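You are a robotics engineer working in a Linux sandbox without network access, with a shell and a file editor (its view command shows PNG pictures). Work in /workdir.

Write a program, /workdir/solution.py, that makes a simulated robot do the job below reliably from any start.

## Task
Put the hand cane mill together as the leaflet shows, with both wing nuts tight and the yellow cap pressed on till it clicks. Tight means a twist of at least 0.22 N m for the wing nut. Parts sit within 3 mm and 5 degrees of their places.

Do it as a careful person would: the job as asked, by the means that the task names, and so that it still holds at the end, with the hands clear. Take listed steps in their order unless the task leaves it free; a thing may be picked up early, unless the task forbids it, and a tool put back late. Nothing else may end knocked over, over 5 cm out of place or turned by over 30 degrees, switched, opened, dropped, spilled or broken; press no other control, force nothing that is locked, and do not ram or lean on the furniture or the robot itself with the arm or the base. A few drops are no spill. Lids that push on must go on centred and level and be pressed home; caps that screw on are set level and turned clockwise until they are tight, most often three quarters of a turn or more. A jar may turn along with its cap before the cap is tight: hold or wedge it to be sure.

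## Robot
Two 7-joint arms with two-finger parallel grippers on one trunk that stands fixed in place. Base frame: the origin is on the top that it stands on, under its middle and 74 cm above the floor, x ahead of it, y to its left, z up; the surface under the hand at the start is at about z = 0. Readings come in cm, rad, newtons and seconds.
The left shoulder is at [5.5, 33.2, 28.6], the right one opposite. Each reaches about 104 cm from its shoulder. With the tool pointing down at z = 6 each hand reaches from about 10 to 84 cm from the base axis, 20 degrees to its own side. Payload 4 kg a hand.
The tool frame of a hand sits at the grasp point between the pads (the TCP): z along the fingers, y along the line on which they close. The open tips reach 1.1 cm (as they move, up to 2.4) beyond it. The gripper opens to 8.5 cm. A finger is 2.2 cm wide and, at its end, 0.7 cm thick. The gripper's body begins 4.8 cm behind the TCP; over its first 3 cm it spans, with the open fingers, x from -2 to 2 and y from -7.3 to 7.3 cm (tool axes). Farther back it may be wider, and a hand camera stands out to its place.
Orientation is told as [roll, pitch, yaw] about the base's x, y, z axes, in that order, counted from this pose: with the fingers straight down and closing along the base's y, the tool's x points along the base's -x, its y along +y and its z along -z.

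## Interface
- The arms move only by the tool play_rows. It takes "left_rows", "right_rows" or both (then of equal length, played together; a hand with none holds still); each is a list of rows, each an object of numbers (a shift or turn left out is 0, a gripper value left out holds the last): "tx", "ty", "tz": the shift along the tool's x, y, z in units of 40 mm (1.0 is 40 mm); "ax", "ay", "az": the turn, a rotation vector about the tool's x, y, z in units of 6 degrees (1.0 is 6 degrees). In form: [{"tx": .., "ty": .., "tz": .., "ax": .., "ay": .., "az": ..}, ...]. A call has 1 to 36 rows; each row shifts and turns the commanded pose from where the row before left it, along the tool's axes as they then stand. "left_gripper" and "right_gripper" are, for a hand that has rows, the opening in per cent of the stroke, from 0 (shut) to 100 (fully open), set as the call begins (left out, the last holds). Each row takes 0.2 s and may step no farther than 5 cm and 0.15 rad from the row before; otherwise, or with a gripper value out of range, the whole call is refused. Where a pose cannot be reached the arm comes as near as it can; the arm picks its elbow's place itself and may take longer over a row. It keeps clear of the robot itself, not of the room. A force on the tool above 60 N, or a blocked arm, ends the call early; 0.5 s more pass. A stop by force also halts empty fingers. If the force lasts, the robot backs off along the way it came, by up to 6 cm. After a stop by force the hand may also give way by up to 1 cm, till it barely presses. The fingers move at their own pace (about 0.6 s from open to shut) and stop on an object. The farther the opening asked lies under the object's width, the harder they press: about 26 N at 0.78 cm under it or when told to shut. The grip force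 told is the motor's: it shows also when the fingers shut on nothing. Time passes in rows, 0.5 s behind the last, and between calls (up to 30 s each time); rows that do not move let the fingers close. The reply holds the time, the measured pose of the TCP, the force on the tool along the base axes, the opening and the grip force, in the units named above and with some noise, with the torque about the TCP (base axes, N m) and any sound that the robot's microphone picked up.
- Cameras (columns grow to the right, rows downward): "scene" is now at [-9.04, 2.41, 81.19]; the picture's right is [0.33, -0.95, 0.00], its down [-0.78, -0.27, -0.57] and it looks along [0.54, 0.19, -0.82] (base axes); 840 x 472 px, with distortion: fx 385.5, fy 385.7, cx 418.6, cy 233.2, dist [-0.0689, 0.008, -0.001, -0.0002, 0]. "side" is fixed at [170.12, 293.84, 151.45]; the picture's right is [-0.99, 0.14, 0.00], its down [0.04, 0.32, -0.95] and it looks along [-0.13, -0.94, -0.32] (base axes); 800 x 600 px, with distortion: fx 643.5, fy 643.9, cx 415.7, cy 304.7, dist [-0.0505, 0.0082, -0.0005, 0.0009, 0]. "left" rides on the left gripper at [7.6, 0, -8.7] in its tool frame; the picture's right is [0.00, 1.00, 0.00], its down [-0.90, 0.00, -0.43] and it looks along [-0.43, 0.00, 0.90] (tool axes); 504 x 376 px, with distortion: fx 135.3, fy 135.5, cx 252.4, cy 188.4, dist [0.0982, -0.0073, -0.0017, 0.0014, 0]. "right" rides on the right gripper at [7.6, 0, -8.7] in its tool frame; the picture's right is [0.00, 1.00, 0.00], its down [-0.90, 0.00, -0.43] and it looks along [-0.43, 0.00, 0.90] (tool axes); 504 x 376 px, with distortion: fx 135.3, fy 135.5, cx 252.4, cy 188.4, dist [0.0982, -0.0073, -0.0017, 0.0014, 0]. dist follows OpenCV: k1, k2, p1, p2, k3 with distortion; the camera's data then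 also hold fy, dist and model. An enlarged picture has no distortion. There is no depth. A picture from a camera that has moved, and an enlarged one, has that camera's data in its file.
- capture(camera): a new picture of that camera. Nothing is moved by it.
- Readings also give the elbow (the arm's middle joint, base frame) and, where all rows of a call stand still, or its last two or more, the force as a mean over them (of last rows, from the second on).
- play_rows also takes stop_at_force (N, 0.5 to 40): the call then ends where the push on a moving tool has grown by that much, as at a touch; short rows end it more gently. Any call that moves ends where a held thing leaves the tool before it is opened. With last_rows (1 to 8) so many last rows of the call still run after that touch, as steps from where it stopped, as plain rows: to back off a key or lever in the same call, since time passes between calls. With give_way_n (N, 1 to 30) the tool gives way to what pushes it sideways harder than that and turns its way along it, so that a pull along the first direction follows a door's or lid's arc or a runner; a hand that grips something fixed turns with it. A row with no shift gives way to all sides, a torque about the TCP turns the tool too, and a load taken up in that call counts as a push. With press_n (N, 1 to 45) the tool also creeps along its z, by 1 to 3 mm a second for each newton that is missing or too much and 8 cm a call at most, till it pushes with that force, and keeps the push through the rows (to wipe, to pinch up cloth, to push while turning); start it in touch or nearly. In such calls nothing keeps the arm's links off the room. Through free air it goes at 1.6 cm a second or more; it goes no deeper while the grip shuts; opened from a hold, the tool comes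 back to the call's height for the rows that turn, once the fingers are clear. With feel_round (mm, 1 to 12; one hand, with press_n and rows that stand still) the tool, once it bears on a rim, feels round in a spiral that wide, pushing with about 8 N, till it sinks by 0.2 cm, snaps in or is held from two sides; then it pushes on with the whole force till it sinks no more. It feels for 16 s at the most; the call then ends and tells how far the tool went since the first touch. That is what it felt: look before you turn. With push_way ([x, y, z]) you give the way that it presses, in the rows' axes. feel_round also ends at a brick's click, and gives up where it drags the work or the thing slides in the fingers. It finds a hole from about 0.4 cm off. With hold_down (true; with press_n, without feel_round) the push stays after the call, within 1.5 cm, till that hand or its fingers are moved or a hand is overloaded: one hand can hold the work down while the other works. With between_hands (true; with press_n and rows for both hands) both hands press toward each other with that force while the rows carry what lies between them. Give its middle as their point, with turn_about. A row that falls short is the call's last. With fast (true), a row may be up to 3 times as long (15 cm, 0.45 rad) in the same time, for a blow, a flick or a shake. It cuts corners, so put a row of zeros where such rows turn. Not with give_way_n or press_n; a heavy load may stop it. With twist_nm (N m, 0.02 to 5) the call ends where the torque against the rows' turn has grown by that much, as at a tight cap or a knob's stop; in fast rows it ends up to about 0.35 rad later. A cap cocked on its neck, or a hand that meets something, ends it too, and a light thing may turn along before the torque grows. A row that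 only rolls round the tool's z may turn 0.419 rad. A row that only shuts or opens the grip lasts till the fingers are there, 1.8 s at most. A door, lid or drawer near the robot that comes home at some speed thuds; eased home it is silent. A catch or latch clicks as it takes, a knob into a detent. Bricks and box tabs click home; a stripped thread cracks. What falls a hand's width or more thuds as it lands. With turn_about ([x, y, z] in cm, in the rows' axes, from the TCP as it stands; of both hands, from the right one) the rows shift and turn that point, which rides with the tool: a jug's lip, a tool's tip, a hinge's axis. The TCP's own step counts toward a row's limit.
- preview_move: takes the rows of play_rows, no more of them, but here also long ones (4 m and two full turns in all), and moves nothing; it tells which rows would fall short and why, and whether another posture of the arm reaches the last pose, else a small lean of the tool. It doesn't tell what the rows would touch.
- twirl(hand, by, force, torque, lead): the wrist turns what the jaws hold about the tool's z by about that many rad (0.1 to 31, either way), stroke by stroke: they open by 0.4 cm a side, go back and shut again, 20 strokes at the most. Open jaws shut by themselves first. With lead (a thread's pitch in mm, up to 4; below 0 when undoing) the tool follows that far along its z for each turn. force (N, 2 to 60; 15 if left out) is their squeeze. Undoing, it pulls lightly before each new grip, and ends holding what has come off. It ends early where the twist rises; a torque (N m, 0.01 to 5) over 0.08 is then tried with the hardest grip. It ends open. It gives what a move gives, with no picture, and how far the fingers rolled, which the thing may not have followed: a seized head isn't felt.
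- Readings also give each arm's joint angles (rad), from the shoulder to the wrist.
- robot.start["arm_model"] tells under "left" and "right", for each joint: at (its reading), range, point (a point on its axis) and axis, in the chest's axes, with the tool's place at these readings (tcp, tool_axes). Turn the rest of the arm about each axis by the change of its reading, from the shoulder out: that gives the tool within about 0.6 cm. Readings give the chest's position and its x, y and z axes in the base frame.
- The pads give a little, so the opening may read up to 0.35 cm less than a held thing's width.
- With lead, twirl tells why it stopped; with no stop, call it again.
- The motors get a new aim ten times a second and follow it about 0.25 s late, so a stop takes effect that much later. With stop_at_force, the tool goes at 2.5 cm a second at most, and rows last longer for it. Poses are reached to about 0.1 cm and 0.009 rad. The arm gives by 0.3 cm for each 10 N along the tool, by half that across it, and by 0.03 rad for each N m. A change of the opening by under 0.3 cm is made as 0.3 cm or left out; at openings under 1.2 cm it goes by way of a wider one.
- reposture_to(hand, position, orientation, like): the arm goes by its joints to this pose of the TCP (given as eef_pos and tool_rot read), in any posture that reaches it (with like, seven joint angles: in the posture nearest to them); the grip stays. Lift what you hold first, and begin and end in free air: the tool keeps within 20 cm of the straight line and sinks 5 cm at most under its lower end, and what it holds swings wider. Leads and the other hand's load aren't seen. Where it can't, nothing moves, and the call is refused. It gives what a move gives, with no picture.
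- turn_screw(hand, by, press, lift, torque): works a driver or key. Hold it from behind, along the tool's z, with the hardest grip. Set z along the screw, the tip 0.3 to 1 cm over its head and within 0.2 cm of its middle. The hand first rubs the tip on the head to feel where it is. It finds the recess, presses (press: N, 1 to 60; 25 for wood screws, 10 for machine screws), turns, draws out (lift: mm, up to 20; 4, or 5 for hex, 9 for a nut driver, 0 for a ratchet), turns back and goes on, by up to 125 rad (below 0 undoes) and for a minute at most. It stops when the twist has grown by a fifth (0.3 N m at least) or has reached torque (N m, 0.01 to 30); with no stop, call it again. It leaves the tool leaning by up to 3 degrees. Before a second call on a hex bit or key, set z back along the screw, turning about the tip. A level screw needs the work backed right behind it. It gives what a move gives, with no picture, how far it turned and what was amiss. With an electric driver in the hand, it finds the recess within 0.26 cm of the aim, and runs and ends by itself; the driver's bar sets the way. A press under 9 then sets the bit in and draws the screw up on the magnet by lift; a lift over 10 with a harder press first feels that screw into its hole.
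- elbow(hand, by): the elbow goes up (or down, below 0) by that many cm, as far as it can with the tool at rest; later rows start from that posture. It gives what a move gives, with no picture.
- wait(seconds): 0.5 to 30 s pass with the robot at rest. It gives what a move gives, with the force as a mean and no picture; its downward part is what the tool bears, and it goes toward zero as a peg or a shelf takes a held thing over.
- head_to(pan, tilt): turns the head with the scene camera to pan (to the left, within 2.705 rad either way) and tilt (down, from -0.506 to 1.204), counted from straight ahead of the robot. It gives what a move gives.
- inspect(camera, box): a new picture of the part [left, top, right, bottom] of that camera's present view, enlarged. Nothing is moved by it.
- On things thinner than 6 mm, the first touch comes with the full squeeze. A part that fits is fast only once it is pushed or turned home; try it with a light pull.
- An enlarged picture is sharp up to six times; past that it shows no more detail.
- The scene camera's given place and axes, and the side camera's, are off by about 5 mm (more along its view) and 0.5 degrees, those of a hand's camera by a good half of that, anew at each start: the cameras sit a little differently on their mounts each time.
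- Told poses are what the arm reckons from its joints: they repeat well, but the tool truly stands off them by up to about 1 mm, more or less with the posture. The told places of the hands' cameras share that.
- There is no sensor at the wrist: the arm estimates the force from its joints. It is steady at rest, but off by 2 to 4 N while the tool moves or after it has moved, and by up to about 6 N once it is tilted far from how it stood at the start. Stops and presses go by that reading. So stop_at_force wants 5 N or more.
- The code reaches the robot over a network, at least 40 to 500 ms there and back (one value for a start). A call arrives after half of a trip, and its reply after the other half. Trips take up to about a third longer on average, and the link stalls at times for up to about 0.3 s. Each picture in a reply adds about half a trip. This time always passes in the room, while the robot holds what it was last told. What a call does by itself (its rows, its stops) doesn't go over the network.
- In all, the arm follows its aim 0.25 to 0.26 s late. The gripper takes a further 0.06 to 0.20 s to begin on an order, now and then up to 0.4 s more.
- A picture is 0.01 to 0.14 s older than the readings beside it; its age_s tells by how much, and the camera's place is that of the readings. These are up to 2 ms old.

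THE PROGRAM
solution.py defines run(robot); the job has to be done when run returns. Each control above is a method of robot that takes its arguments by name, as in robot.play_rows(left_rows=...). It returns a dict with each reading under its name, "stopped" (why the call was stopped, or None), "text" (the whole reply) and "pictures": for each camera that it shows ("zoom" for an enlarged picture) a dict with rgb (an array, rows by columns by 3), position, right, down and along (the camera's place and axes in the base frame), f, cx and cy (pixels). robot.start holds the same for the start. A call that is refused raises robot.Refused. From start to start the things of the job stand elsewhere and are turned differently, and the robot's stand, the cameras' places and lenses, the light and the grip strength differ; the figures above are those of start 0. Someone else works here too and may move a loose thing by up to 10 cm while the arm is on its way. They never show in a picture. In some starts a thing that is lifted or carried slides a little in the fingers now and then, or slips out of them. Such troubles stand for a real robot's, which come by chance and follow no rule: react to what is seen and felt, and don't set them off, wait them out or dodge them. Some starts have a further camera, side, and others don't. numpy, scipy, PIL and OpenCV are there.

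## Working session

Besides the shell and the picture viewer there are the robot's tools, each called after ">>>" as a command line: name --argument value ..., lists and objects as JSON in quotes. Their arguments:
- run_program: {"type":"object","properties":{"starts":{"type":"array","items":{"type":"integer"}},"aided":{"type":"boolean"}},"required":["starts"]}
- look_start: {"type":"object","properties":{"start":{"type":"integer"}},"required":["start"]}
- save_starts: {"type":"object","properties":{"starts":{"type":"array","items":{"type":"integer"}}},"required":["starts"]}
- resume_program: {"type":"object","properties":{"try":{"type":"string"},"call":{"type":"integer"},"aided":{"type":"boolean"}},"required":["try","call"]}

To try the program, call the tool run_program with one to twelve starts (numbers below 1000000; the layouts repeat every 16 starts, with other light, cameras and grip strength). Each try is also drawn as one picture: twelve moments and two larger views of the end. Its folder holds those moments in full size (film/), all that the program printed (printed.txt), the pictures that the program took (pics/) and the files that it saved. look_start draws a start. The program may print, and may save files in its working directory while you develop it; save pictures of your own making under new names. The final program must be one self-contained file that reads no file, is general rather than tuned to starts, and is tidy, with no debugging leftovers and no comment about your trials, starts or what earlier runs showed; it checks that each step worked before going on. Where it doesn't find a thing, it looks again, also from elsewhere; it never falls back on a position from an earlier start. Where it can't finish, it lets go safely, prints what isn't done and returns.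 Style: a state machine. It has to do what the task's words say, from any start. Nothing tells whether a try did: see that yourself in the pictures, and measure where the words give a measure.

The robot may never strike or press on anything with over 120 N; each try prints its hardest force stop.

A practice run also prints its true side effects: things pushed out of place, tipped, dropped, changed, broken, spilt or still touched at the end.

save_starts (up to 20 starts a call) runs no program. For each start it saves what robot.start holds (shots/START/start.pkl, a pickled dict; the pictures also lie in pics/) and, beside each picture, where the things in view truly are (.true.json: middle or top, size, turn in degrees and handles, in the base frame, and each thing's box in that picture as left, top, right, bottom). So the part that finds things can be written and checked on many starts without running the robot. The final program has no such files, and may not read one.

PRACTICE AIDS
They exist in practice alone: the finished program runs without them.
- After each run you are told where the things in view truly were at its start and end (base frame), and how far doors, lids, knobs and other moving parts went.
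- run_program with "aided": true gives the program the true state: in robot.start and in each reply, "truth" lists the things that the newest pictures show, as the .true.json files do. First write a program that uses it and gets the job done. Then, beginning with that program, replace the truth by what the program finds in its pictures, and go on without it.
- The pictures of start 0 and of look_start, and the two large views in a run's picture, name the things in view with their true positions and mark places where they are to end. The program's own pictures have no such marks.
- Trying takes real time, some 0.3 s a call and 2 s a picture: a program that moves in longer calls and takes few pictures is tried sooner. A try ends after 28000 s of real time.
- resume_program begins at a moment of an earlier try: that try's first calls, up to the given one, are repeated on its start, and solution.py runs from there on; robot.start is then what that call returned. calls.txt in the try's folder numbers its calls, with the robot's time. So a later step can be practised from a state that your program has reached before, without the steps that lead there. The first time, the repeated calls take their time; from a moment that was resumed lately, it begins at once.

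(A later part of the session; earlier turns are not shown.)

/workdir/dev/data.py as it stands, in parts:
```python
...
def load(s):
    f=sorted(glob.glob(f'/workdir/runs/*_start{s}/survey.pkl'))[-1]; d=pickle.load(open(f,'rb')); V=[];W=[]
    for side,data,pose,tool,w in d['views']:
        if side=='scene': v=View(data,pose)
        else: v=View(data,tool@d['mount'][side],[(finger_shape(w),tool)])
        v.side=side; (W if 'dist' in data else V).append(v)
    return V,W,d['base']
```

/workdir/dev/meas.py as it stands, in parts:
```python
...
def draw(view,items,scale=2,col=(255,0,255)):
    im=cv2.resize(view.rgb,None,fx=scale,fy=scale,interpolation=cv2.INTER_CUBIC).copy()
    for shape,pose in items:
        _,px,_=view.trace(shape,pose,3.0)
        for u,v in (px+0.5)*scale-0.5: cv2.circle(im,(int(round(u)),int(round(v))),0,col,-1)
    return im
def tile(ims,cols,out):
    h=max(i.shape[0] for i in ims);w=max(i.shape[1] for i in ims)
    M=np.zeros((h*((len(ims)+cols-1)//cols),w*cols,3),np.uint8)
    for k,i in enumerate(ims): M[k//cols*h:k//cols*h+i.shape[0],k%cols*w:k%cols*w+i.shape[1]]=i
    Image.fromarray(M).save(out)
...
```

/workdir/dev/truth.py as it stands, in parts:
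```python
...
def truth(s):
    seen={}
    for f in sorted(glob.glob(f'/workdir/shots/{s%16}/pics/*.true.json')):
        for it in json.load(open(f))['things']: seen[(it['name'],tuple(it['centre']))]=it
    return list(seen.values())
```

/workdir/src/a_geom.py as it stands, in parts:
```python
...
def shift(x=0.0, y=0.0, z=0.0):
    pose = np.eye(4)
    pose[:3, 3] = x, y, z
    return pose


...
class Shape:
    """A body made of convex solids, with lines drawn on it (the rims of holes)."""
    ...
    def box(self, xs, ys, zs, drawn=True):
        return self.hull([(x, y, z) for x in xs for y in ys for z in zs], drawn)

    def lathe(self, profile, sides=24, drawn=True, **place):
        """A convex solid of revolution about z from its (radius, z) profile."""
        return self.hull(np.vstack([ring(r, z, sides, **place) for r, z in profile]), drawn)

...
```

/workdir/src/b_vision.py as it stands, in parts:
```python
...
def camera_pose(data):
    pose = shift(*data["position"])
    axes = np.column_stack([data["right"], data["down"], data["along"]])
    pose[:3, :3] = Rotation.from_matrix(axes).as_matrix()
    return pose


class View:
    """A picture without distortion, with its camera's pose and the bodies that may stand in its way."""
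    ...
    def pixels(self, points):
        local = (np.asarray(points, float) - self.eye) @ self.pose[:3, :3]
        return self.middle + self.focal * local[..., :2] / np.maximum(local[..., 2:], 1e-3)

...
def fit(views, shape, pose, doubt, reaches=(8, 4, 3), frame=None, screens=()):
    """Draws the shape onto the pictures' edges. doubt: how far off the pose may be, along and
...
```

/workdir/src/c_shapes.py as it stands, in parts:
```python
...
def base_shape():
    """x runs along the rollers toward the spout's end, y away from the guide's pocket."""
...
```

```bash
cd /workdir && cat src/c_shapes.py src/d_arm.py
```

```text
from b_vision import *  # DEV


# ----------------------------------------------------------------------------------------------
# The shapes of the mill's parts and of the hand. A part's origin is under its middle or its bore.
# ----------------------------------------------------------------------------------------------
PITCH = 5.5  # from one roller to the next
POST = 12.5  # from the middle roller to a post
BOSS_TOP, POST_TOP, STUD_TOP = 4.6, 14.2, 17.0
POCKET = (-2.75, -4.5)
POCKET_FLOOR = 2.6
NECK, FLANGE = 1.3, 1.2  # the heights of a bush's two steps
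STUB = 2.2  # under a roller's body
PLATE_THICKNESS = 1.4
RACK_TOP, RACK_HOLES = 2.7, (-8.5, 0.0, 8.5)
GEAR_HEIGHT, HUB_HEIGHT = 2.4, 2.15


def rectangle(x, y, z, middle=(0.0, 0.0)):
    return [(middle[0] + a * x, middle[1] + b * y, z) for a, b in ((1, 1), (1, -1), (-1, -1), (-1, 1))]


def base_shape():
    """x runs along the rollers toward the spout's end, y away from the guide's pocket."""
    shape = Shape().box((-14.9, 14.9), (-7.06, 5.36), (0, 3.7), False).box((-8.5, 8.5), (-2.2, 2.2), (0, BOSS_TOP), False)
    shape.box((-5.73, 0.23), (-6.08, -2.92), (0, BOSS_TOP), False)
    shape.box((-17.8, 17.8), (-2.2, 0.5), (0, 1.2), False).box((9.2, 10.8), (-9.3, -7), (0, 2.6), False)  # lugs and spout
    shape.outline(rectangle(8.5, 2.2, BOSS_TOP), UP).outline(rectangle(14.9, 6.21, 3.8, (0, -0.85)), UP)
    shape.outline(rectangle(2.55, 1.15, BOSS_TOP, POCKET), UP).outline(rectangle(2.975, 1.575, BOSS_TOP, POCKET), UP)
    for x in (-PITCH, 0, PITCH):
        shape.outline(ring(1.03, BOSS_TOP, x=x), UP)
    for x in (-POST, POST):
        shape.lathe([(0.9, 4.0), (0.9, POST_TOP)], x=x)
        shape.lathe([(0.4, POST_TOP + 0.02), (0.4, STUD_TOP - 0.1), (0.3, STUD_TOP)], x=x)
    return shape


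def bush_shape():
    shape = Shape().lathe([(0.9, 0), (1.0, 0.1), (1.0, NECK - 0.01)]).lathe([(1.6, NECK), (1.6, 2.4), (1.5, 2.5)])
    return shape.outline(ring(0.63, 2.5), UP).outline(ring(0.63, 0), -UP)


def roller_shape(long):
    shape = Shape().lathe([(0.6, 0), (0.6, STUB - 0.01)]).lathe([(2.6, STUB), (2.6, 10.2)], 32)
    shape.lathe([(0.6, 10.21), (0.6, 13.2)]).lathe([(0.577, 13.21), (0.577, 17.9 if long else 15.4)], 6)
    return shape.lathe([(0.4, 17.91), (0.4, 18.8)]) if long else shape


def plate_shape():
    shape = Shape().box((-14.5, 14.5), (-2.2, 2.2), (0, PLATE_THICKNESS))
    for x, radius in ((-POST, 0.44), (-PITCH, 1.03), (0, 1.03), (PITCH, 1.03), (POST, 0.44)):
        shape.outline(ring(radius, PLATE_THICKNESS, x=x), UP).outline(ring(radius, 0, x=x), -UP)
    return shape


def nut_shape():
    shape = Shape().lathe([(0.88, 0), (0.76, 1.2)])
    wing = ((0.84, 0.28), (1.68, 0.54), (2.1, 1.88), (1.78, 2.5), (1.15, 2.5), (0.74, 1.4))
    for side in (-1, 1):
        shape.hull([(side * x, y, z) for x, z in wing for y in (-0.2, 0.2)])
    return shape.outline(ring(0.43, 0), -UP).outline(ring(0.43, 1.2), UP)


def gear_shape():
    shape = Shape().lathe([(2.54, 0), (2.54, 1.2)], 30, False).lathe([(1.3, 1.21), (1.3, 2.3), (1.2, GEAR_HEIGHT)])
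    tooth = ((2.54, -0.068), (2.92, -0.031), (2.92, 0.031), (2.54, 0.068))
    teeth = np.array([(radius * math.cos(angle + off), radius * math.sin(angle + off), 0)
                      for angle in (np.arange(30) + 0.5) * PI / 15 for radius, off in tooth])
    shape.outline(teeth + 1.2 * UP, UP).outline(teeth, -UP)
    return shape.outline(ring(0.6, GEAR_HEIGHT, 6), UP).outline(ring(0.6, 0, 6), -UP)


def crank_shape():
    shape = Shape().lathe([(1.3, 0), (1.3, HUB_HEIGHT)]).box((1.0, 12.2), (-0.85, 0.85), (1.3, 2.0))
    shape.lathe([(0.77, 2.01), (1.15, 3.4), (1.15, 7.0), (0.8, 7.8)], x=11.0).lathe([(0.8, 0), (0.8, 1.29)], 6, False, x=11.0)
    return shape.outline(ring(0.6, HUB_HEIGHT, 6), UP).outline(ring(0.6, 0, 6), -UP)


def cap_shape():
    return Shape().lathe([(1.25, 0), (1.25, 1.9), (0.95, 2.2)]).outline(ring(0.42, 0), -UP)


def guide_shape():
    shape = Shape().box((-2.5, 2.5), (-1.1, 1.1), (0, 9.0))
    for side in (-1, 1):
        shape.outline(apply(shift(0, side * 1.1, 6.45) @ turn(x=PI / 2), ring(1.5, 0)), (0, side, 0))
    return shape


def rack_shape():
    shape = Shape().box((-12, 12), (-4, 4), (0, RACK_TOP))
    for x in RACK_HOLES:
        shape.outline(ring(0.73, RACK_TOP, x=x), UP)
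    return shape


def leaflet_shape():
    """The sheet on its stand. It leans back along x."""
    return Shape().hull([(x + back, y, z) for x, z in ((0, 0.5), (15, 26.5)) for y in (-21, 21) for back in (0, 0.2)])


def tip_reach(width):
    """How far beyond the TCP the finger tips stand at this opening."""
    return math.sqrt(5.715 ** 2 - (width / 2 - 0.55) ** 2) - 3.28


def finger_shape(width):
    """The fingers in the tool frame, as the hand's camera sees them."""
    shape, tip, half = Shape(), tip_reach(width), width / 2
    face = [(side * 1.1, tip - 3.75) for side in (-1, 1)]
    face += [(side * 0.55 * (1 + math.cos(angle)), tip - 0.55 * (1 - math.sin(angle)))
             for side in (-1, 1) for angle in np.linspace(0, PI / 2, 4)]
    for side in (-1, 1):
        for layer in ((0.002, 0.15), (0.152, 0.65)):
            shape.hull([(x, side * (half + y), z) for x, z in face for y in layer])
        shape.box((-1.9, 1.9), (side * (half + 0.1), side * (half + 2.5)), (tip - 6, tip - 4.0), False)
        shape.box((-0.7, 0.7), (side * (half + 0.66), side * (half + 1.3)), (tip - 4, tip - 0.7), False)
    return shape
from c_shapes import *  # DEV


# ----------------------------------------------------------------------------------------------
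# The arms
# ----------------------------------------------------------------------------------------------
DOWN = np.diag([-1.0, 1.0, -1.0, 1.0])  # the tool's pose when its angles read zero
HALF_TURN = np.diag([-1.0, -1.0, 1.0, 1.0])
UPPER_ARM, FOREARM, WRIST_TO_TCP = 42.08, 31.43, 30.95
STROKE = 8.5
MOUNT = shift(7.62, 0, -8.65) @ turn(y=-0.4445) @ turn(z=PI / 2)  # a hand's camera in its tool frame
# Postures are (azimuth, shoulder, elbow, forearm roll, wrist, hand roll), with the elbow up.
LOWEST = np.array([-2.7, -0.9, 0.25, -2.5, 0.3, -2.85])
HIGHEST = np.array([2.7, 1.75, 2.5, 2.5, 2.0, 2.85])


def lens_pixels(lens, pose, points):
    """Where points show in the whole picture of a camera with this lens data and pose."""
    local = apply(inverse(pose), points)
    flat = np.clip(local[:, :2] / np.maximum(local[:, 2:], 1e-3), -2, 2)
    square = (flat ** 2).sum(1, keepdims=True)
    bend = lens.get("dist", (0, 0))
    return flat * (1 + bend[0] * square + bend[1] * square ** 2) * lens["f"] + (lens["cx"], lens["cy"])


def box_around(lens, pose, points):
    """The part of a camera's picture that holds the points, shaped like the whole picture."""
    size = np.array(lens["rgb"].shape[1::-1], float)
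    pixels = lens_pixels(lens, pose, points)
    low, high = pixels.min(0), pixels.max(0)
    half = size / 2 * np.clip(((high - low) / size).max(), 1 / 6, 0.99)
    middle = np.clip((low + high) / 2, half, size - 1 - half)
    return [int(round(value)) for value in (*(middle - half), *(middle + half))]


class Link:
    """The robot, with its newest readings."""

    def __init__(self, robot):
        self.robot = robot
        self.readings = dict(robot.start)

    def call(self, control, **arguments):
        reply = getattr(self.robot, control)(**arguments)
        self.readings.update(reply)
        return reply


class Arm:
    """One arm with its gripper and its camera."""

    def __init__(self, link, side):
        self.link, self.side = link, side
        self.sign = 1 if side == "left" else -1
        start = link.robot.start
        joints = np.array(start["arm_model"][side]["point"])
        self.shoulder = start["chest position"] + np.array([*joints[0, :2], joints[1, 2]]) @ np.array(start["chest axes"])
        self.lens = start["pictures"][side]
        self.mount = MOUNT
        self.aim = self.pose  # the pose that the arm was last told to take

    def reading(self, name):
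        return np.array(self.link.readings[f"{self.side}_{name}"], float)

    @property
    def pose(self):
        pose = shift(*self.reading("eef_pos"))
        pose[:3, :3] = Rotation.from_euler("xyz", self.reading("tool_rot")).as_matrix()
        return pose @ DOWN

    @property
    def width(self):
        return float(self.reading("grip_width"))

    def postures(self, poses):
        """The postures for a stack of tool poses, and by how much they stay within their limits."""
        wrist = poses[..., :3, 3] - WRIST_TO_TCP * poses[..., :3, 2] - self.shoulder
        azimuth, out = np.arctan2(wrist[..., 1], wrist[..., 0]), np.hypot(wrist[..., 0], wrist[..., 1])
        fold = ((wrist ** 2).sum(-1) - UPPER_ARM ** 2 - FOREARM ** 2) / (2 * UPPER_ARM * FOREARM)
        elbow = np.arccos(np.clip(fold, -1, 1))
        lean = np.arctan2(out, wrist[..., 2]) - np.arctan2(FOREARM * np.sin(elbow), UPPER_ARM + FOREARM * np.cos(elbow))
        c, s, dip_c, dip_s = np.cos(azimuth), np.sin(azimuth), np.cos(lean + elbow), np.sin(lean + elbow)
        forearm = np.stack([np.stack([c * dip_c, s * dip_c, -dip_s], -1), np.stack([-s, c, 0 * c], -1),
                            np.stack([c * dip_s, s * dip_s, dip_c], -1)], -2)
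        hand = forearm @ (poses @ HALF_TURN)[..., :3, :3]
        postures = np.stack([azimuth, lean, elbow, np.arctan2(hand[..., 1, 2], hand[..., 0, 2]),
                             np.arccos(np.clip(hand[..., 2, 2], -1, 1)), np.arctan2(hand[..., 2, 1], -hand[..., 2, 0])], -1)
        return postures, np.minimum(postures - LOWEST, HIGHEST - postures).min(-1)

    def pose_in(self, posture):
        azimuth, lean, elbow, forearm_roll, wrist, hand_roll = posture
        pose = shift(*self.shoulder) @ turn(z=azimuth) @ turn(y=lean) @ shift(z=UPPER_ARM) @ turn(y=elbow) @ shift(z=FOREARM)
        return pose @ turn(z=forearm_roll) @ turn(y=wrist) @ turn(z=hand_roll) @ shift(z=WRIST_TO_TCP) @ HALF_TURN

    def rows_through(self, poses, pace):
        """The rows that lead from the present aim through the poses, none longer than pace."""
        rows, here = [], self.aim
        for pose in poses:
            way, twist = pose[:3, 3] - here[:3, 3], rotvec(inverse(here) @ pose)
            count = max(1, math.ceil(max(np.linalg.norm(way) / pace, np.linalg.norm(twist) / min(0.145, pace / 12))))
            for _ in range(count):
                step = here[:3, :3].T @ way / count
                values = [*step / 4.0, *np.degrees(twist / count) / 6.0]
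                rows.append({name: round(float(value), 6) for name, value in zip(("tx", "ty", "tz", "ax", "ay", "az"), values)})
                here = here @ shift(*step) @ turn(*twist / count)
        return rows

    def follow(self, poses, pace=4.8, opening=None, **options):
        """Plays the rows through the poses. Gives the reason why they were stopped, if they were."""
        rows = self.rows_through(poses, pace)
        if opening is not None:
            options[f"{self.side}_gripper"] = float(np.clip(opening / STROKE * 100, 0, 100))
        stopped = None
        while rows and not stopped:
            stopped = self.link.call("play_rows", **{f"{self.side}_rows": rows[:36]}, **options)["stopped"]
            rows = rows[36:]
        off = inverse(poses[-1]) @ self.pose
        strayed = np.linalg.norm(off[:3, 3]) > 0.6 or np.linalg.norm(rotvec(off)) > 0.05
        self.aim = self.pose if stopped or strayed or "press_n" in options else poses[-1]
        return stopped or ("fell short" if strayed else None)

    def grip(self, opening):
        return self.follow([self.aim], opening=opening)

    def look(self, points):
        """An enlarged picture from the hand's camera that holds the points."""
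        box = box_around(self.lens, self.pose @ MOUNT, points)
        data = self.link.call("inspect", camera=self.side, box=box)["pictures"]["zoom"]
        return View(data, self.pose @ self.mount, [(finger_shape(self.width), self.pose)])

    def calibrate(self):
        """Finds how the camera truly sits from where the half-open fingers show. True if that worked."""
        fingers = finger_shape(self.width)
        view = self.look(apply(self.pose, [(x, y * (self.width / 2 + 1.8), z) for x, z in ((-1.6, 3), (1.6, -2)) for y in (-1, 1)]))
        view.screens, view.pose = [], MOUNT
        depths = [shift(*MOUNT[:3, 2] * depth) for depth in np.linspace(-1.0, 1.0, 9)]
        fits = [fit([view], fingers, pose, np.array([0.3] * 3 + [0.004] * 3), (10, 6, 4, 3))
                for _, pose in search(view, fingers, depths, 0.8, MOUNT[:3, :2].T, keep=3)]
        support, pose = max(((edge_support([view], fingers, pose)[0], pose) for pose in fits), key=lambda result: result[0])
        if support > 0.6:
            self.mount = inverse(pose) @ MOUNT
        return support > 0.6
```

```bash
cd /workdir && cat src/e_kinds.py src/f_find.py dev/e1.py dev/t_find.py dev/data.py dev/truth.py dev/build.py dev/mont.py
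```

```text
from d_arm import *  # DEV


# ----------------------------------------------------------------------------------------------
# The kinds of things: how they look and how they can lie
# ----------------------------------------------------------------------------------------------
class Kind:
    """middle: the point that looks like its middle. spot: half the width of its patch of colour.
    rests: for each way of lying on the table, the tilt and the turn after which it looks the same."""

    def __init__(self, name, count, shape, colour, middle, spot, rests, fill=0.85):
        self.name, self.count, self.shape, self.colour = name, count, shape, colour
        self.middle, self.spot, self.fill = np.array(middle, float), spot, fill
        self.corners = np.vstack(shape.corners)
        self.radius = float(np.linalg.norm(self.corners - self.middle, axis=1).max())
        self.rests = []
        for tilt, period in rests:
            x, y, _ = apply(tilt, self.middle)
            self.rests.append((shift(-x, -y, -apply(tilt, self.corners)[:, 2].min()) @ tilt, period))

    def turns(self, rest):
        """Its poses in that rest about the origin, fine enough for a search."""
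        pose, period = self.rests[rest]
        spread = np.linalg.norm(apply(pose, self.corners)[:, :2], axis=1).max()
        count = max(1, round(period / min(0.26, 0.75 / spread)))
        return [turn(z=period * k / count) @ pose for k in range(count)]


class Thing:
    """One thing of a kind, where it was last seen."""

    def __init__(self, kind, pose, rest=0, score=1.0):
        self.kind, self.pose, self.rest, self.score = kind, pose, rest, score

    @property
    def middle(self):
        return apply(self.pose, self.kind.middle)

    @property
    def body(self):
        return self.kind.shape, self.pose


UPRIGHT, UPSIDE_DOWN, ON_SIDE, ON_FACE = np.eye(4), turn(x=PI), turn(y=PI / 2), turn(x=PI / 2)
FULL = 2 * PI
BASE = Kind("base", 1, base_shape(), "green", (0, -0.85, 2.5), 6.0, [(UPRIGHT, FULL)])
RACK = Kind("rack", 1, rack_shape(), "brown", (0, 0, 2.5), 4.0, [(UPRIGHT, PI)])
LEAFLET = Kind("leaflet", 1, leaflet_shape(), "pale", (7.5, 0, 13.5), 12.0, [(UPRIGHT, FULL)])
PLATE = Kind("plate", 1, plate_shape(), "green", (0, 0, 0.7), 2.2, [(UPRIGHT, PI)])
BUSH = Kind("bush", 6, bush_shape(), "yellow", (0, 0, 1.5), 1.6, [(UPRIGHT, 0), (UPSIDE_DOWN, 0), (turn(y=1.107), FULL), (ON_SIDE, FULL)])
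CAP = Kind("cap", 1, cap_shape(), "yellow", (0, 0, 1.1), 1.2, [(UPRIGHT, 0), (UPSIDE_DOWN, 0), (ON_SIDE, FULL)])
GEAR = Kind("gear", 3, gear_shape(), "red", (0, 0, 1.2), 2.8, [(UPRIGHT, PI / 3), (UPSIDE_DOWN, PI / 3)])
CRANK = Kind("crank", 1, crank_shape(), "black", (4.5, 0, 1.4), 1.0, [(UPRIGHT, FULL), (ON_FACE, FULL), (turn(x=-PI / 2), FULL)], 0.55)
SHORT = Kind("short roller", 2, roller_shape(False), "pale", (0, 0, 7.7), 2.6, [(UPRIGHT, 0), (ON_SIDE, FULL)], 0.3)
LONG = Kind("long roller", 1, roller_shape(True), "pale", (0, 0, 7.7), 2.6, [(UPRIGHT, 0), (ON_SIDE, FULL)], 0.3)
GUIDE = Kind("cane guide", 1, guide_shape(), "pale", (0, 0, 4.5), 1.8,
             [(UPRIGHT, PI), (UPSIDE_DOWN, PI), (ON_FACE, FULL), (ON_SIDE, FULL)], 0.5)
NUT = Kind("wing nut", 2, nut_shape(), "pale", (0, 0, 1.25), 1.2, [(UPRIGHT, PI), (turn(x=1.97), FULL)], 0.45)
PARTS = (PLATE, GEAR, BUSH, CAP, CRANK, SHORT, LONG, GUIDE, NUT)
from e_kinds import *  # DEV


# ----------------------------------------------------------------------------------------------
# Finding things in pictures
# ----------------------------------------------------------------------------------------------
LIKELY, SURE = 0.36, 0.5  # scores of agreement
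FLAT = np.array([0.6, 0.6, 0, 0, 0, 0.15])  # how far off a thing that was seen on the table may be


def colours(view, region):
    """Masks of the parts' colours in the region, told apart from the table's, which fills most of it."""
    logs = np.log(cv2.GaussianBlur(view.smooth, (0, 0), 1.0) + 4)
    tones = np.dstack([logs[..., 0] - logs[..., 1], logs[..., 2] - logs[..., 1], logs[..., 1]])
    samples = tones[::4, ::4][region[::4, ::4]]
    table = np.array([0.09, -0.19, 0])
    for near in (0.3, 0.15, 0.08):
        close = np.abs(samples - table)[:, :2].max(1) < near
        table = np.median(samples[close], 0) if close.any() else table
    red, blue, light = np.moveaxis(tones - table, 2, 0)
    grey = (np.abs(red + 0.05) < 0.2) & (blue - red > 0.085)
    masks = dict(red=(red > 0.62) & (blue > -0.3), yellow=(blue < -0.5) & (red > 0.05), green=red < -0.35,
                 brown=(red > 0.25) & (red < 0.62) & (blue > -0.5) & (blue < -0.05),
                 black=grey & (light < -0.9), pale=grey & (light > -1.0) | (np.abs(red) < 0.2) & (blue > -0.1) & (light > 0.55))
    return {name: mask & region for name, mask in masks.items()}


def prepare(view, area):
    """Notes the colours in the part of the view that shows the area (a shape and its pose) unhidden."""
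    view.region = view.cover(*area)
    for screen in view.screens:
        view.region &= ~view.cover(*screen, 3)
    view.colours = colours(view, view.region)
    return view


def agreement(views, thing, screens=()):
    """How well the thing's edges and colour show, from 0 to 1, in the two views that show it best."""
    scores = []
    for view in views:
        inside = view.cover(*thing.body)
        if not view.clear(thing.middle[None])[0] or (inside & view.region).sum() < 30:
            continue
        edges, count = edge_support([view], *thing.body, screens)
        around = view.cover(*thing.body, 2 + round(0.25 * thing.kind.spot * view.scale(thing.middle))) & ~inside
        mask = view.colours[thing.kind.colour]
        colour = min(1, mask[inside & view.region].mean() / thing.kind.fill) * (1 - 0.8 * mask[around].sum() / (around.sum() + 1))
        whole = view.holds(view.pixels(apply(thing.pose, thing.kind.corners))).mean()
        scores.append(edges * count / (count + 6) * colour * (0.5 + 0.5 * whole))
    best = sorted(scores, reverse=True)[:2] or [0.0]
    return max(0.9 * best[0] if len(best) < 2 else 0.7 * best[0] + 0.3 * best[1], 0.8 * best[0])


def refit(views, thing, doubt=FLAT, reaches=(6, 4, 3), screens=()):
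    near = [view for view in views if view.holds(view.pixels(thing.middle), -thing.kind.radius * view.scale(thing.middle))]
    thing.pose = fit(near, *thing.body, doubt, reaches, shift(*thing.middle), screens)
    thing.score = agreement(near, thing, screens)
    return thing


def guesses(view, kind, pixel, mask):
    """The ways in which a thing of this kind could make the patch of the mask at that pixel."""
    found = []
    patch = np.argwhere(mask)[:, ::-1]
    for rest, (pose, _) in enumerate(kind.rests):
        level = apply(pose, kind.middle)[2]
        spread = np.linalg.norm(apply(pose, kind.corners)[:, :2], axis=1).max()
        middle, reach = pixel, spread * view.scale(view.on_level(pixel, level))
        for _ in range(4):
            near = patch[np.linalg.norm(patch - middle, axis=1) < reach]
            middle = near.mean(0) if len(near) else middle
        place = shift(*view.on_level(middle, level)[:2])
        span = max(1.5, 0.5 * spread, 0.25 * kind.radius)
        for score, best in search(view, kind.shape, [place @ turned for turned in kind.turns(rest)], span, keep=2, apart=0.3):
            if score > 0.12:
                found.append(refit([view], Thing(kind, best, rest)))
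    return found


def overlap(one, other):
    """Whether two things would stand in each other."""
    if np.linalg.norm(one.middle - other.middle) > one.kind.radius + other.kind.radius:
        return False
    hulls = [cv2.convexHull(apply(thing.pose, thing.kind.corners)[:, :2].astype(np.float32)) for thing in (one, other)]
    return cv2.intersectConvexConvex(*hulls)[0] > 0.45 * min(map(cv2.contourArea, hulls))


def candidates(views, kinds, known=()):
    """The likely readings of all coloured patches that the known things leave unexplained."""
    found = []
    for view, colour in itertools.product(views, dict.fromkeys(kind.colour for kind in kinds)):
        alike = [kind for kind in kinds if kind.colour == colour]
        size = min(kind.spot for kind in alike) * view.scale(view.on_level(view.size / 2, 0))
        mask, fresh = view.colours[colour].astype(np.uint8), [*known, *found]
        for _ in range(14):
            for thing in fresh:
                if thing.score > SURE:
                    mask[view.cover(*thing.body, 4)] = 0
            fill = cv2.GaussianBlur(mask.astype(np.float32), (0, 0), 0.9 * size)
            if fill.max() < 0.13:
                break
            pixel = np.array(np.unravel_index(fill.argmax(), fill.shape)[::-1])
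            tried = sorted((guess for kind in alike for guess in guesses(view, kind, pixel, mask)), key=lambda guess: -guess.score)
            cv2.circle(mask, pixel.tolist(), int(1.8 * size), 0, -1)
            fresh = [refit(views, guess) for guess in tried[:4] if guess.score > 0.25]
            found += fresh
    return found


def recognise(views, wanted, known=()):
    """The things of the wanted kinds (one entry for each thing) that show in the views."""
    wanted, found = list(wanted), []
    for thing in sorted(candidates(views, list(dict.fromkeys(wanted)), known), key=lambda thing: -thing.score):
        if thing.score > LIKELY and thing.kind in wanted and not any(overlap(thing, other) for other in [*known, *found]):
            wanted.remove(thing.kind)
            found.append(thing)
    return found
import pickle
def travel(arm,goal,**kw):
    a=arm.postures(arm.aim)[0]; b=arm.postures(goal)[0]
    n=max(1,math.ceil(np.abs(b-a).max()/0.05))
    P=[arm.pose_in(a+(b-a)*t) for t in np.linspace(0,1,n+1)[1:]]
    keep=[];last=arm.aim
    for i,p in enumerate(P):
        nxt=P[min(i+1,n-1)]; d=inverse(last)@nxt
        if i==n-1 or np.linalg.norm(d[:3,3])>4.8 or np.linalg.norm(rotvec(d))>.145: keep.append(p); last=p
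    keep[-1]=goal
    r=arm.follow(keep,**kw); off=inverse(goal)@arm.pose
    if r: print(arm.side,r,off[:3,3].round(2),rotvec(off).round(3),arm.reading("joint angles"),b.round(2))
def over(arm,az,out,z): return shift(*arm.shoulder[:2],z)@turn(z=az)@shift(x=out)@turn(z=PI)@DOWN
def run(robot):
    link=Link(robot); L=Arm(link,'left'); R=Arm(link,'right'); views=[]
    park={L:over(L,1.0,30,46),R:over(R,-.8,30,46)}
    for a in(L,R):
        up=a.aim.copy(); up[2,3]=max(up[2,3],38); a.follow([up],opening=4.0); travel(a,park[a])
    d=link.call('capture',camera='scene')['pictures']['scene']; v=View(d,camera_pose(d)); B=base_shape(); views.append(('scene',d,v.pose,None,None))
    r,g,b=np.moveaxis(v.smooth+4,2,0); m=((g>1.25*r)&(g>1.05*b)).astype(np.float32)
    k=np.unravel_index(cv2.GaussianBlur(m,(0,0),18).argmax(),m.shape); X=v.on_level(np.array([k[1],k[0]],float),2.5)
    fits=[fit([v],B,p,np.array([1,1,1e-6,1e-6,1e-6,.1]),(5,3,2)) for _,p in search(v,B,[shift(X[0],X[1])@turn(z=a) for a in np.arange(72)*PI/36],9,keep=6)]
    base=max(fits,key=lambda p:edge_support([v],B,p)[0])
    tiles=[apply(base,(x,y,0)) for x in(-46,-23,0,23,46) for y in(-11,13)]
    plan={L:[],R:[]}
    for X in tiles:
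        best=None
        for a in(L,R):
            for az in np.arange(-1.7,1.8,.05):
                for out in range(26,60,2):
                    p=over(a,az,out,38); eye=apply(p,MOUNT[:3,3])
                    if np.hypot(*eye[:2])<24 or np.hypot(*p[:2,3])<24 or min(np.hypot(*(eye-o.shoulder)[:2]) for o in(L,R))<25: continue
                    c=np.hypot(*(eye-X)[:2])+0.05*out
                    if best is None or c<best[0]: best=(c,a,az,p)
        plan[best[1]].append((best[2],best[3],X))
    for a in(L,R):
        for n,(az,p,X) in enumerate(sorted(plan[a],key=lambda t:-a.sign*t[0])):
            travel(a,p)
            if n==(0 if a is R else 2): print('cal',a.calibrate(),(inverse(MOUNT)@a.mount)[:3,3],rotvec(inverse(MOUNT)@a.mount))
            v=a.look(X+ring(19,0,8)); views.append((a.side,dict(rgb=v.rgb,f=v.focal,cx=v.middle[0],cy=v.middle[1]),None,a.pose,a.width))
            if a is L and n==0:
                d=link.call('capture',camera='left')['pictures']['left']; views.append(('left',d,None,a.pose,a.width))
        travel(a,park[a])
    pickle.dump(dict(views=views,mount=dict(left=L.mount,right=R.mount),base=base),open('survey.pkl','wb'))
import sys; sys.path[:0]=['/workdir/dev']
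from data import *
from f_find import *
import f_find,time
from meas import draw,tile
NAME={'flanged bush':'bush','short-shaft roller':'short roller','long-shaft roller':'long roller','bearing plate':'plate'}
AREA=Shape().box((-64,64),(-30,32),(0,12),False)
PILLAR=Shape().lathe([(5,0),(5,35)],12,False)
def run(s,verbose=True):
    V,W,base=load(s); T=truth(s); t=time.time()
    B=Thing(BASE,fit(V,BASE.shape,base,np.array([1,1,0,0,0,.1]),(14,8,4,3)))
    X=apply(base,(38,25,0)); LF=LEAFLET.shape
    c=[fit(W+V,LF,p,np.array([1,1,1e-6,1e-6,1e-6,.1]),(10,6,3)) for w in W for _,p in search(w,LF,[shift(X[0],X[1])@turn(z=heading(base[:,1])+a) for a in np.radians(np.arange(-40,41,3))],18,keep=4)]
    L=Thing(LEAFLET,max(c,key=lambda p:edge_support(W+V,LF,p)[0]))
    for v in V:
        v.screens+=[L.body]+[(PILLAR,shift(6,y)) for y in(33,-33)]+[(Shape().lathe([(7,0),(7,35)],12,False),shift())]
        prepare(v,(AREA,base))
    tray=Thing(Kind('tray',1,Shape().box((-14.9,14.9),(-7.06,5.36),(0,3.8)),'green',(0,0,2),1,[]),B.pose)
    allc=[]
    oc=f_find.candidates
    def cand(*a): r=oc(*a); allc.extend(r); return r
    f_find.candidates=cand
    F=recognise(V,[k for k in (RACK,*PARTS) for _ in range(k.count)],[B,tray]); f_find.candidates=oc
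    print('start',s,len(F),'t',round(time.time()-t),'cands',len(allc))
    row=[]
    for f in sorted(F,key=lambda f:f.kind.name):
        c=apply(f.pose,(f.kind.corners.min(0)+f.kind.corners.max(0))/2)
        d=[np.linalg.norm((c-it['centre'])[:2]) for it in T if NAME.get(it['name'],it['name'])==f.kind.name]
        riv=max([o for o in allc if overlap(o,f) and (o.kind is not f.kind or o.rest!=f.rest or abs(rotvec(inverse(o.pose)@f.pose)).max()>.5 and f.kind.rests[f.rest][1]==FULL)],key=lambda o:o.score,default=None)
        row.append(f"{f.kind.name[:5]}{f.rest}:{f.score:.2f}/{min(d+[99]):.1f}"+(f"({riv.kind.name[:2]}{riv.rest} {riv.score:.2f})" if riv and riv.score>f.score-.12 else ''))
    print('  ',' '.join(row))
    print('   other',[(o.kind.name,round(o.score,2),o.middle[:2].round().tolist()) for o in sorted(allc,key=lambda o:-o.score) if not any(overlap(o,f) for f in F+[tray])][:3])
    return V,F
if __name__=='__main__':
    for s in map(int,sys.argv[1:]): V,F=run(s)
    tile([draw(v,[f.body for f in F],1) for v in V],4,'/tmp/a.png')
import sys; sys.path[:0]=['/workdir/src','/workdir/dev']
from d_arm import *
from truth import *
import pickle,glob
np.set_printoptions(precision=2,suppress=True,linewidth=200)
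def load(s):
    f=sorted(glob.glob(f'/workdir/runs/*_start{s}/survey.pkl'))[-1]; d=pickle.load(open(f,'rb')); V=[];W=[]
    for side,data,pose,tool,w in d['views']:
        if side=='scene': v=View(data,pose)
        else: v=View(data,tool@d['mount'][side],[(finger_shape(w),tool)])
        v.side=side; (W if 'dist' in data else V).append(v)
    return V,W,d['base']
import json,glob,math,numpy as np
BASES={0:(40,25,90),1:(39.7,10.6,45),2:(40,25,90),3:(30,25,90),4:(40,25,90),5:(40,25,90),6:(20,25,90),7:(30,25,90),8:(40,25,90),9:(40,25,90),10:(40,25,90),11:(20,25,90),12:(40,25,90),13:(35,20,90),14:(30,25,90),15:(30,25,90)}
def truth(s):
    seen={}
    for f in sorted(glob.glob(f'/workdir/shots/{s%16}/pics/*.true.json')):
        for it in json.load(open(f))['things']: seen[(it['name'],tuple(it['centre']))]=it
    return list(seen.values())
"""python3 dev/build.py [extra.py ...] [--upto letter]: joins src/*.py (and extras) into solution.py"""
import sys,glob,re,os
args=sys.argv[1:]; upto='z'
if '--upto' in args: i=args.index('--upto'); upto=args[i+1]; del args[i:i+2]
files=[f for f in sorted(glob.glob('/workdir/src/*.py')) if os.path.basename(f)[0]<=upto]+args
out=[]
for f in files:
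    lines=[l for l in open(f).read().split('\n') if not l.rstrip().endswith('# DEV')]
    out.append('\n'.join(lines).strip('\n'))
open('/workdir/solution.py','w').write('\n\n\n'.join(out)+'\n')
import py_compile; py_compile.compile('/workdir/solution.py',cfile='/tmp/x.pyc',doraise=True)
print(sum(o.count('\n')+3 for o in out),'lines')
import sys
from PIL import Image, ImageDraw
def mont(files,out,cols=2,scale=1.0,label=True):
    ims=[Image.open(f).convert('RGB') for f in files]
    ims=[i.resize((int(i.width*scale),int(i.height*scale)),Image.LANCZOS) if scale!=1 else i for i in ims]
    w=max(i.width for i in ims); h=max(i.height for i in ims)
    M=Image.new('RGB',(w*cols,h*((len(ims)+cols-1)//cols)))
    for k,i in enumerate(ims):
        if label: ImageDraw.Draw(i).text((3,3),files[k].split('/')[-1],fill=(0,255,255))
        M.paste(i,((k%cols)*w,(k//cols)*h))
    M.save(out)
if __name__=='__main__':
    mont(sys.argv[4:],sys.argv[1],int(sys.argv[2]),float(sys.argv[3]))
```

View /workdir/start0/pics/000_scene.png

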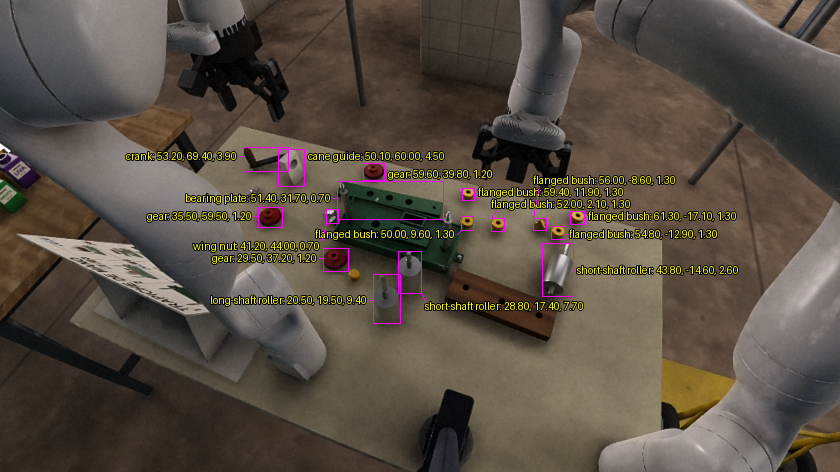

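```bash
cd /workdir && cat dev/meas.py | head -40; python3 -c "
import sys; sys.path[:0]=['dev']
from truth import *
for it in truth(0): print(it)
" | cut -c1-330; ls runs/010_start2 runs/010_start2/pics | head -40; cat runs/010_start2/calls.txt | head -8
```

```text
import sys,pickle; sys.path[:0]=['/workdir/src','/workdir/dev']
from b_vision import *
from PIL import Image
np.set_printoptions(precision=3,suppress=True,linewidth=200)
def draw(view,items,scale=2,col=(255,0,255)):
    im=cv2.resize(view.rgb,None,fx=scale,fy=scale,interpolation=cv2.INTER_CUBIC).copy()
    for shape,pose in items:
        _,px,_=view.trace(shape,pose,3.0)
        for u,v in (px+0.5)*scale-0.5: cv2.circle(im,(int(round(u)),int(round(v))),0,col,-1)
    return im
def tile(ims,cols,out):
    h=max(i.shape[0] for i in ims);w=max(i.shape[1] for i in ims)
    M=np.zeros((h*((len(ims)+cols-1)//cols),w*cols,3),np.uint8)
    for k,i in enumerate(ims): M[k//cols*h:k//cols*h+i.shape[0],k%cols*w:k%cols*w+i.shape[1]]=i
    Image.fromarray(M).save(out)
def bundle(build,x0,sig,reaches=(12,8,5,3,3),verbose=True):
    """build(x)-> list of (view,campose,shape,pose); shape topology must not depend on x; numeric slopes via edge ends"""
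    x=np.array(x0,float); sig=np.array(sig,float)
    for reach in reaches:
        items=build(x); pert=[build(x+np.eye(len(x))[k]*1e-3) for k in range(len(x))]
        S=[];O=[];W=[];cnt=[]
        for n,(view,cp,shape,pose) in enumerate(items):
            view.pose=cp
            pts,px,nr=view.trace(shape,pose,3.0)
            if len(pts)==0: cnt.append(0); continue
            loc=apply(inverse(pose),pts); a=shape.edges[:,:3]; d=shape.edges[:,3:6]-a
            t=np.clip(((loc[:,None]-a)*d).sum(2)/(d*d).sum(1),0,1); dist=np.linalg.norm(a+t[...,None]*d-loc[:,None],axis=2); e=dist.argmin(1); t=t[np.arange(len(e)),e]
            sl=[]
            from scipy.spatial import cKDTree
            for k in range(len(x)):
                _,cp2,sh2,pose2=pert[k][n]
                if sh2 is shape: l2=loc
                else:
                    tr=cKDTree(np.vstack(sh2.corners+[sh2.edges[:,:3],sh2.edges[:,3:6]])); A=tr.data[tr.query(a[e])[1]]; B=tr.data[tr.query(a[e]+d[e])[1]]
                    l2=A+t[:,None]*(B-A)
                view.pose=cp2; sl.append(((view.pixels(apply(pose2,l2))-px)*nr).sum(1)/1e-3)
            view.pose=cp
            o,w=view.edges_across(px,nr,reach); S.append(np.array(sl).T);O.append(o);W.append(w);cnt.append(len(o))
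        S=np.vstack(S);O=np.vstack(O);W=np.vstack(W)
        ch,N=settle(S,O,W,np.geomspace(reach/2,max(0.7,reach/6),12),1/sig**2)
{'name': 'flanged bush', 'centre': [50.0, 9.6, 1.3], 'size': [3.2, 3.2, 2.5], 'yaw': 90.0, 'tilt': 0, 'foot_top_z': [0.0, 2.5], 'box': [568, 390, 575, 396]}
{'name': 'flanged bush', 'centre': [52.0, 2.1, 1.3], 'size': [3.2, 3.2, 2.5], 'yaw': -7.0, 'tilt': 0, 'foot_top_z': [0.0, 2.5], 'box': [559, 384, 565, 390]}
{'name': 'flanged bush', 'centre': [61.3, -17.1, 1.3], 'size': [3.2, 3.2, 2.5], 'yaw': 77.0, 'tilt': 0, 'foot_top_z': [0.0, 2.5], 'box': [531, 370, 537, 376]}
{'name': 'flanged bush', 'centre': [59.4, 11.9, 1.3], 'size': [3.2, 3.2, 2.5], 'yaw': 27.0, 'tilt': 0, 'foot_top_z': [0.0, 2.5], 'box': [552, 393, 558, 400]}
{'name': 'flanged bush', 'centre': [56.0, -8.6, 1.3], 'size': [3.2, 3.2, 2.5], 'yaw': 155.0, 'tilt': 64, 'foot_top_z': [-1.1, 3.7], 'box': [545, 376, 552, 382]}
{'name': 'flanged bush', 'centre': [54.8, -12.9, 1.3], 'size': [3.2, 3.2, 2.5], 'yaw': -75.0, 'tilt': 0, 'foot_top_z': [0.0, 2.5], 'box': [545, 372, 551, 377]}
{'name': 'short-shaft roller', 'centre': [28.8, 17.4, 7.7], 'size': [5.2, 5.2, 15.4], 'yaw': -63.0, 'tilt': 0, 'foot_top_z': [0.0, 15.4], 'box': [612, 372, 624, 401]}
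{'name': 'gear', 'centre': [59.6, 39.8, 1.2], 'size': [5.3, 5.3, 2.4], 'yaw': 71.0, 'tilt': 0, 'foot_top_z': [0.0, 2.4], 'box': [569, 420, 581, 429]}
{'name': 'long-shaft roller', 'centre': [20.5, 19.5, 9.4], 'size': [5.2, 5.2, 18.8], 'yaw': 99.0, 'tilt': 0, 'foot_top_z': [0.0, 18.8], 'box': [629, 367, 641, 401]}
{'name': 'gear', 'centre': [29.5, 37.2, 1.2], 'size': [5.3, 5.3, 2.4], 'yaw': 6.0, 'tilt': 0, 'foot_top_z': [0.0, 2.4], 'box': [626, 413, 639, 422]}
{'name': 'short-shaft roller', 'centre': [43.8, -14.6, 2.6], 'size': [5.2, 5.2, 15.4], 'yaw': -98.0, 'tilt': 90, 'foot_top_z': [-0.5, 5.6], 'box': [552, 366, 580, 376]}
{'name': 'gear', 'centre': [35.5, 59.5, 1.2], 'size': [5.3, 5.3, 2.4], 'yaw': 158.0, 'tilt': 0, 'foot_top_z': [0.0, 2.4], 'box': [635, 437, 649, 447]}
{'name': 'bearing plate', 'centre': [51.4, 31.7, 0.7], 'size': [29.0, 4.4, 1.4], 'yaw': 94.0, 'tilt': 0, 'foot_top_z': [0.0, 1.4], 'box': [568, 400, 603, 432]}
{'name': 'crank', 'centre': [53.2, 69.4, 3.9], 'size': [13.4, 2.7, 7.8], 'yaw': 132.0, 'tilt': 0, 'foot_top_z': [0.0, 7.8], 'box': [598, 446, 630, 464]}
{'name': 'cane guide', 'centre': [50.1, 60.0, 4.5], 'size': [5.0, 2.2, 9.0], 'yaw': 171.0, 'tilt': 0, 'foot_top_z': [0.0, 9.0], 'box': [605, 428, 620, 448]}
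{'name': 'wing nut', 'centre': [41.2, 44.0, 0.7], 'size': [4.2, 1.8, 2.5], 'yaw': -136.0, 'tilt': 113, 'foot_top_z': [-0.6, 2.0]}
runs/010_start2:
calls.txt
film
film.png
pics
printed.txt
solution.py
survey.pkl

runs/010_start2/pics:
000_left.json
000_left.png
000_right.json
000_right.png
000_scene.json
000_scene.png
008_scene.json
008_scene.png
010_zoom.json
010_zoom.png
011_left.json
011_left.png
014_zoom.json
014_zoom.png
016_zoom.json
016_zoom.png
017_zoom.json
017_zoom.png
020_zoom.json
020_zoom.png
022_zoom.json
022_zoom.png
024_zoom.json
024_zoom.png
027_zoom.json
027_zoom.png
029_zoom.json
029_zoom.png
033_zoom.json
033_zoom.png
1 1.3 s play_rows
2 5.0 s play_rows
3 5.9 s play_rows
4 13.8 s play_rows
5 17.3 s play_rows
6 17.4 s capture
7 19.8 s play_rows
8 20.0 s inspect
```

```bash
cd /workdir && cat > dev/ov.py <<'E'
import sys; sys.path[:0]=['/workdir/dev']
from data import *
from meas import draw,tile
import json
from PIL import Image
V,W,base=load(6)
B=base_shape()
P=Shape().lathe([(5,0),(5,35)],16); T=Shape().lathe([(6.5,0),(6.5,6)],16,x=-1).box((-8,5),(-3,3),(6,60))
items=[(P,shift(5.5,33.2)),(P,shift(5.5,-33.2)),(T,shift())]
d=json.load(open('start0/pics/000_side.json')); d['rgb']=np.array(Image.open('start0/pics/000_side.png').convert('RGB'))
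print({k:v for k,v in d.items() if k!='rgb'})
d.setdefault('f',d.get('fx'))
s=View(d,camera_pose(d)); s.rgb=s.rgb
im=draw(s,items,3)
c=(s.pixels(np.array([10,0,35.]))*3).astype(int)
im=im[c[1]-230:c[1]+200,c[0]-280:c[0]+280]
w=draw(W[0],items,1)[150:,150:]
base=fit(V,B,base,np.array([1,1,0,0,0,.1]),(14,8,4,3))
Bd=base_shape().box((-17.8, 17.8), (-2.2, 0.5), (0, 1.2)).box((9.2, 10.8), (-9.3, -7), (0, 2.6))
k=sorted(range(len(V)),key=lambda i:np.linalg.norm(V[i].pixels(base[:3,3])-V[i].size/2))[:2]
tile([im,w]+[draw(V[i],[(Bd,base)],1) for i in k],2,'/tmp/a.png')
E
python3 dev/ov.py
```

```text
{'position': [170.12, 293.84, 151.45], 'right': [-0.9905, 0.1378, 0.0], 'down': [0.0441, 0.3166, -0.9475], 'along': [-0.1306, -0.9385, -0.3196], 'f': 643.5, 'cx': 415.7, 'cy': 304.7, 'fy': 643.9, 'dist': [-0.0505, 0.0082, -0.0005, 0.0009, 0], 'model': 'radial', 'age_s': 0.08}
```

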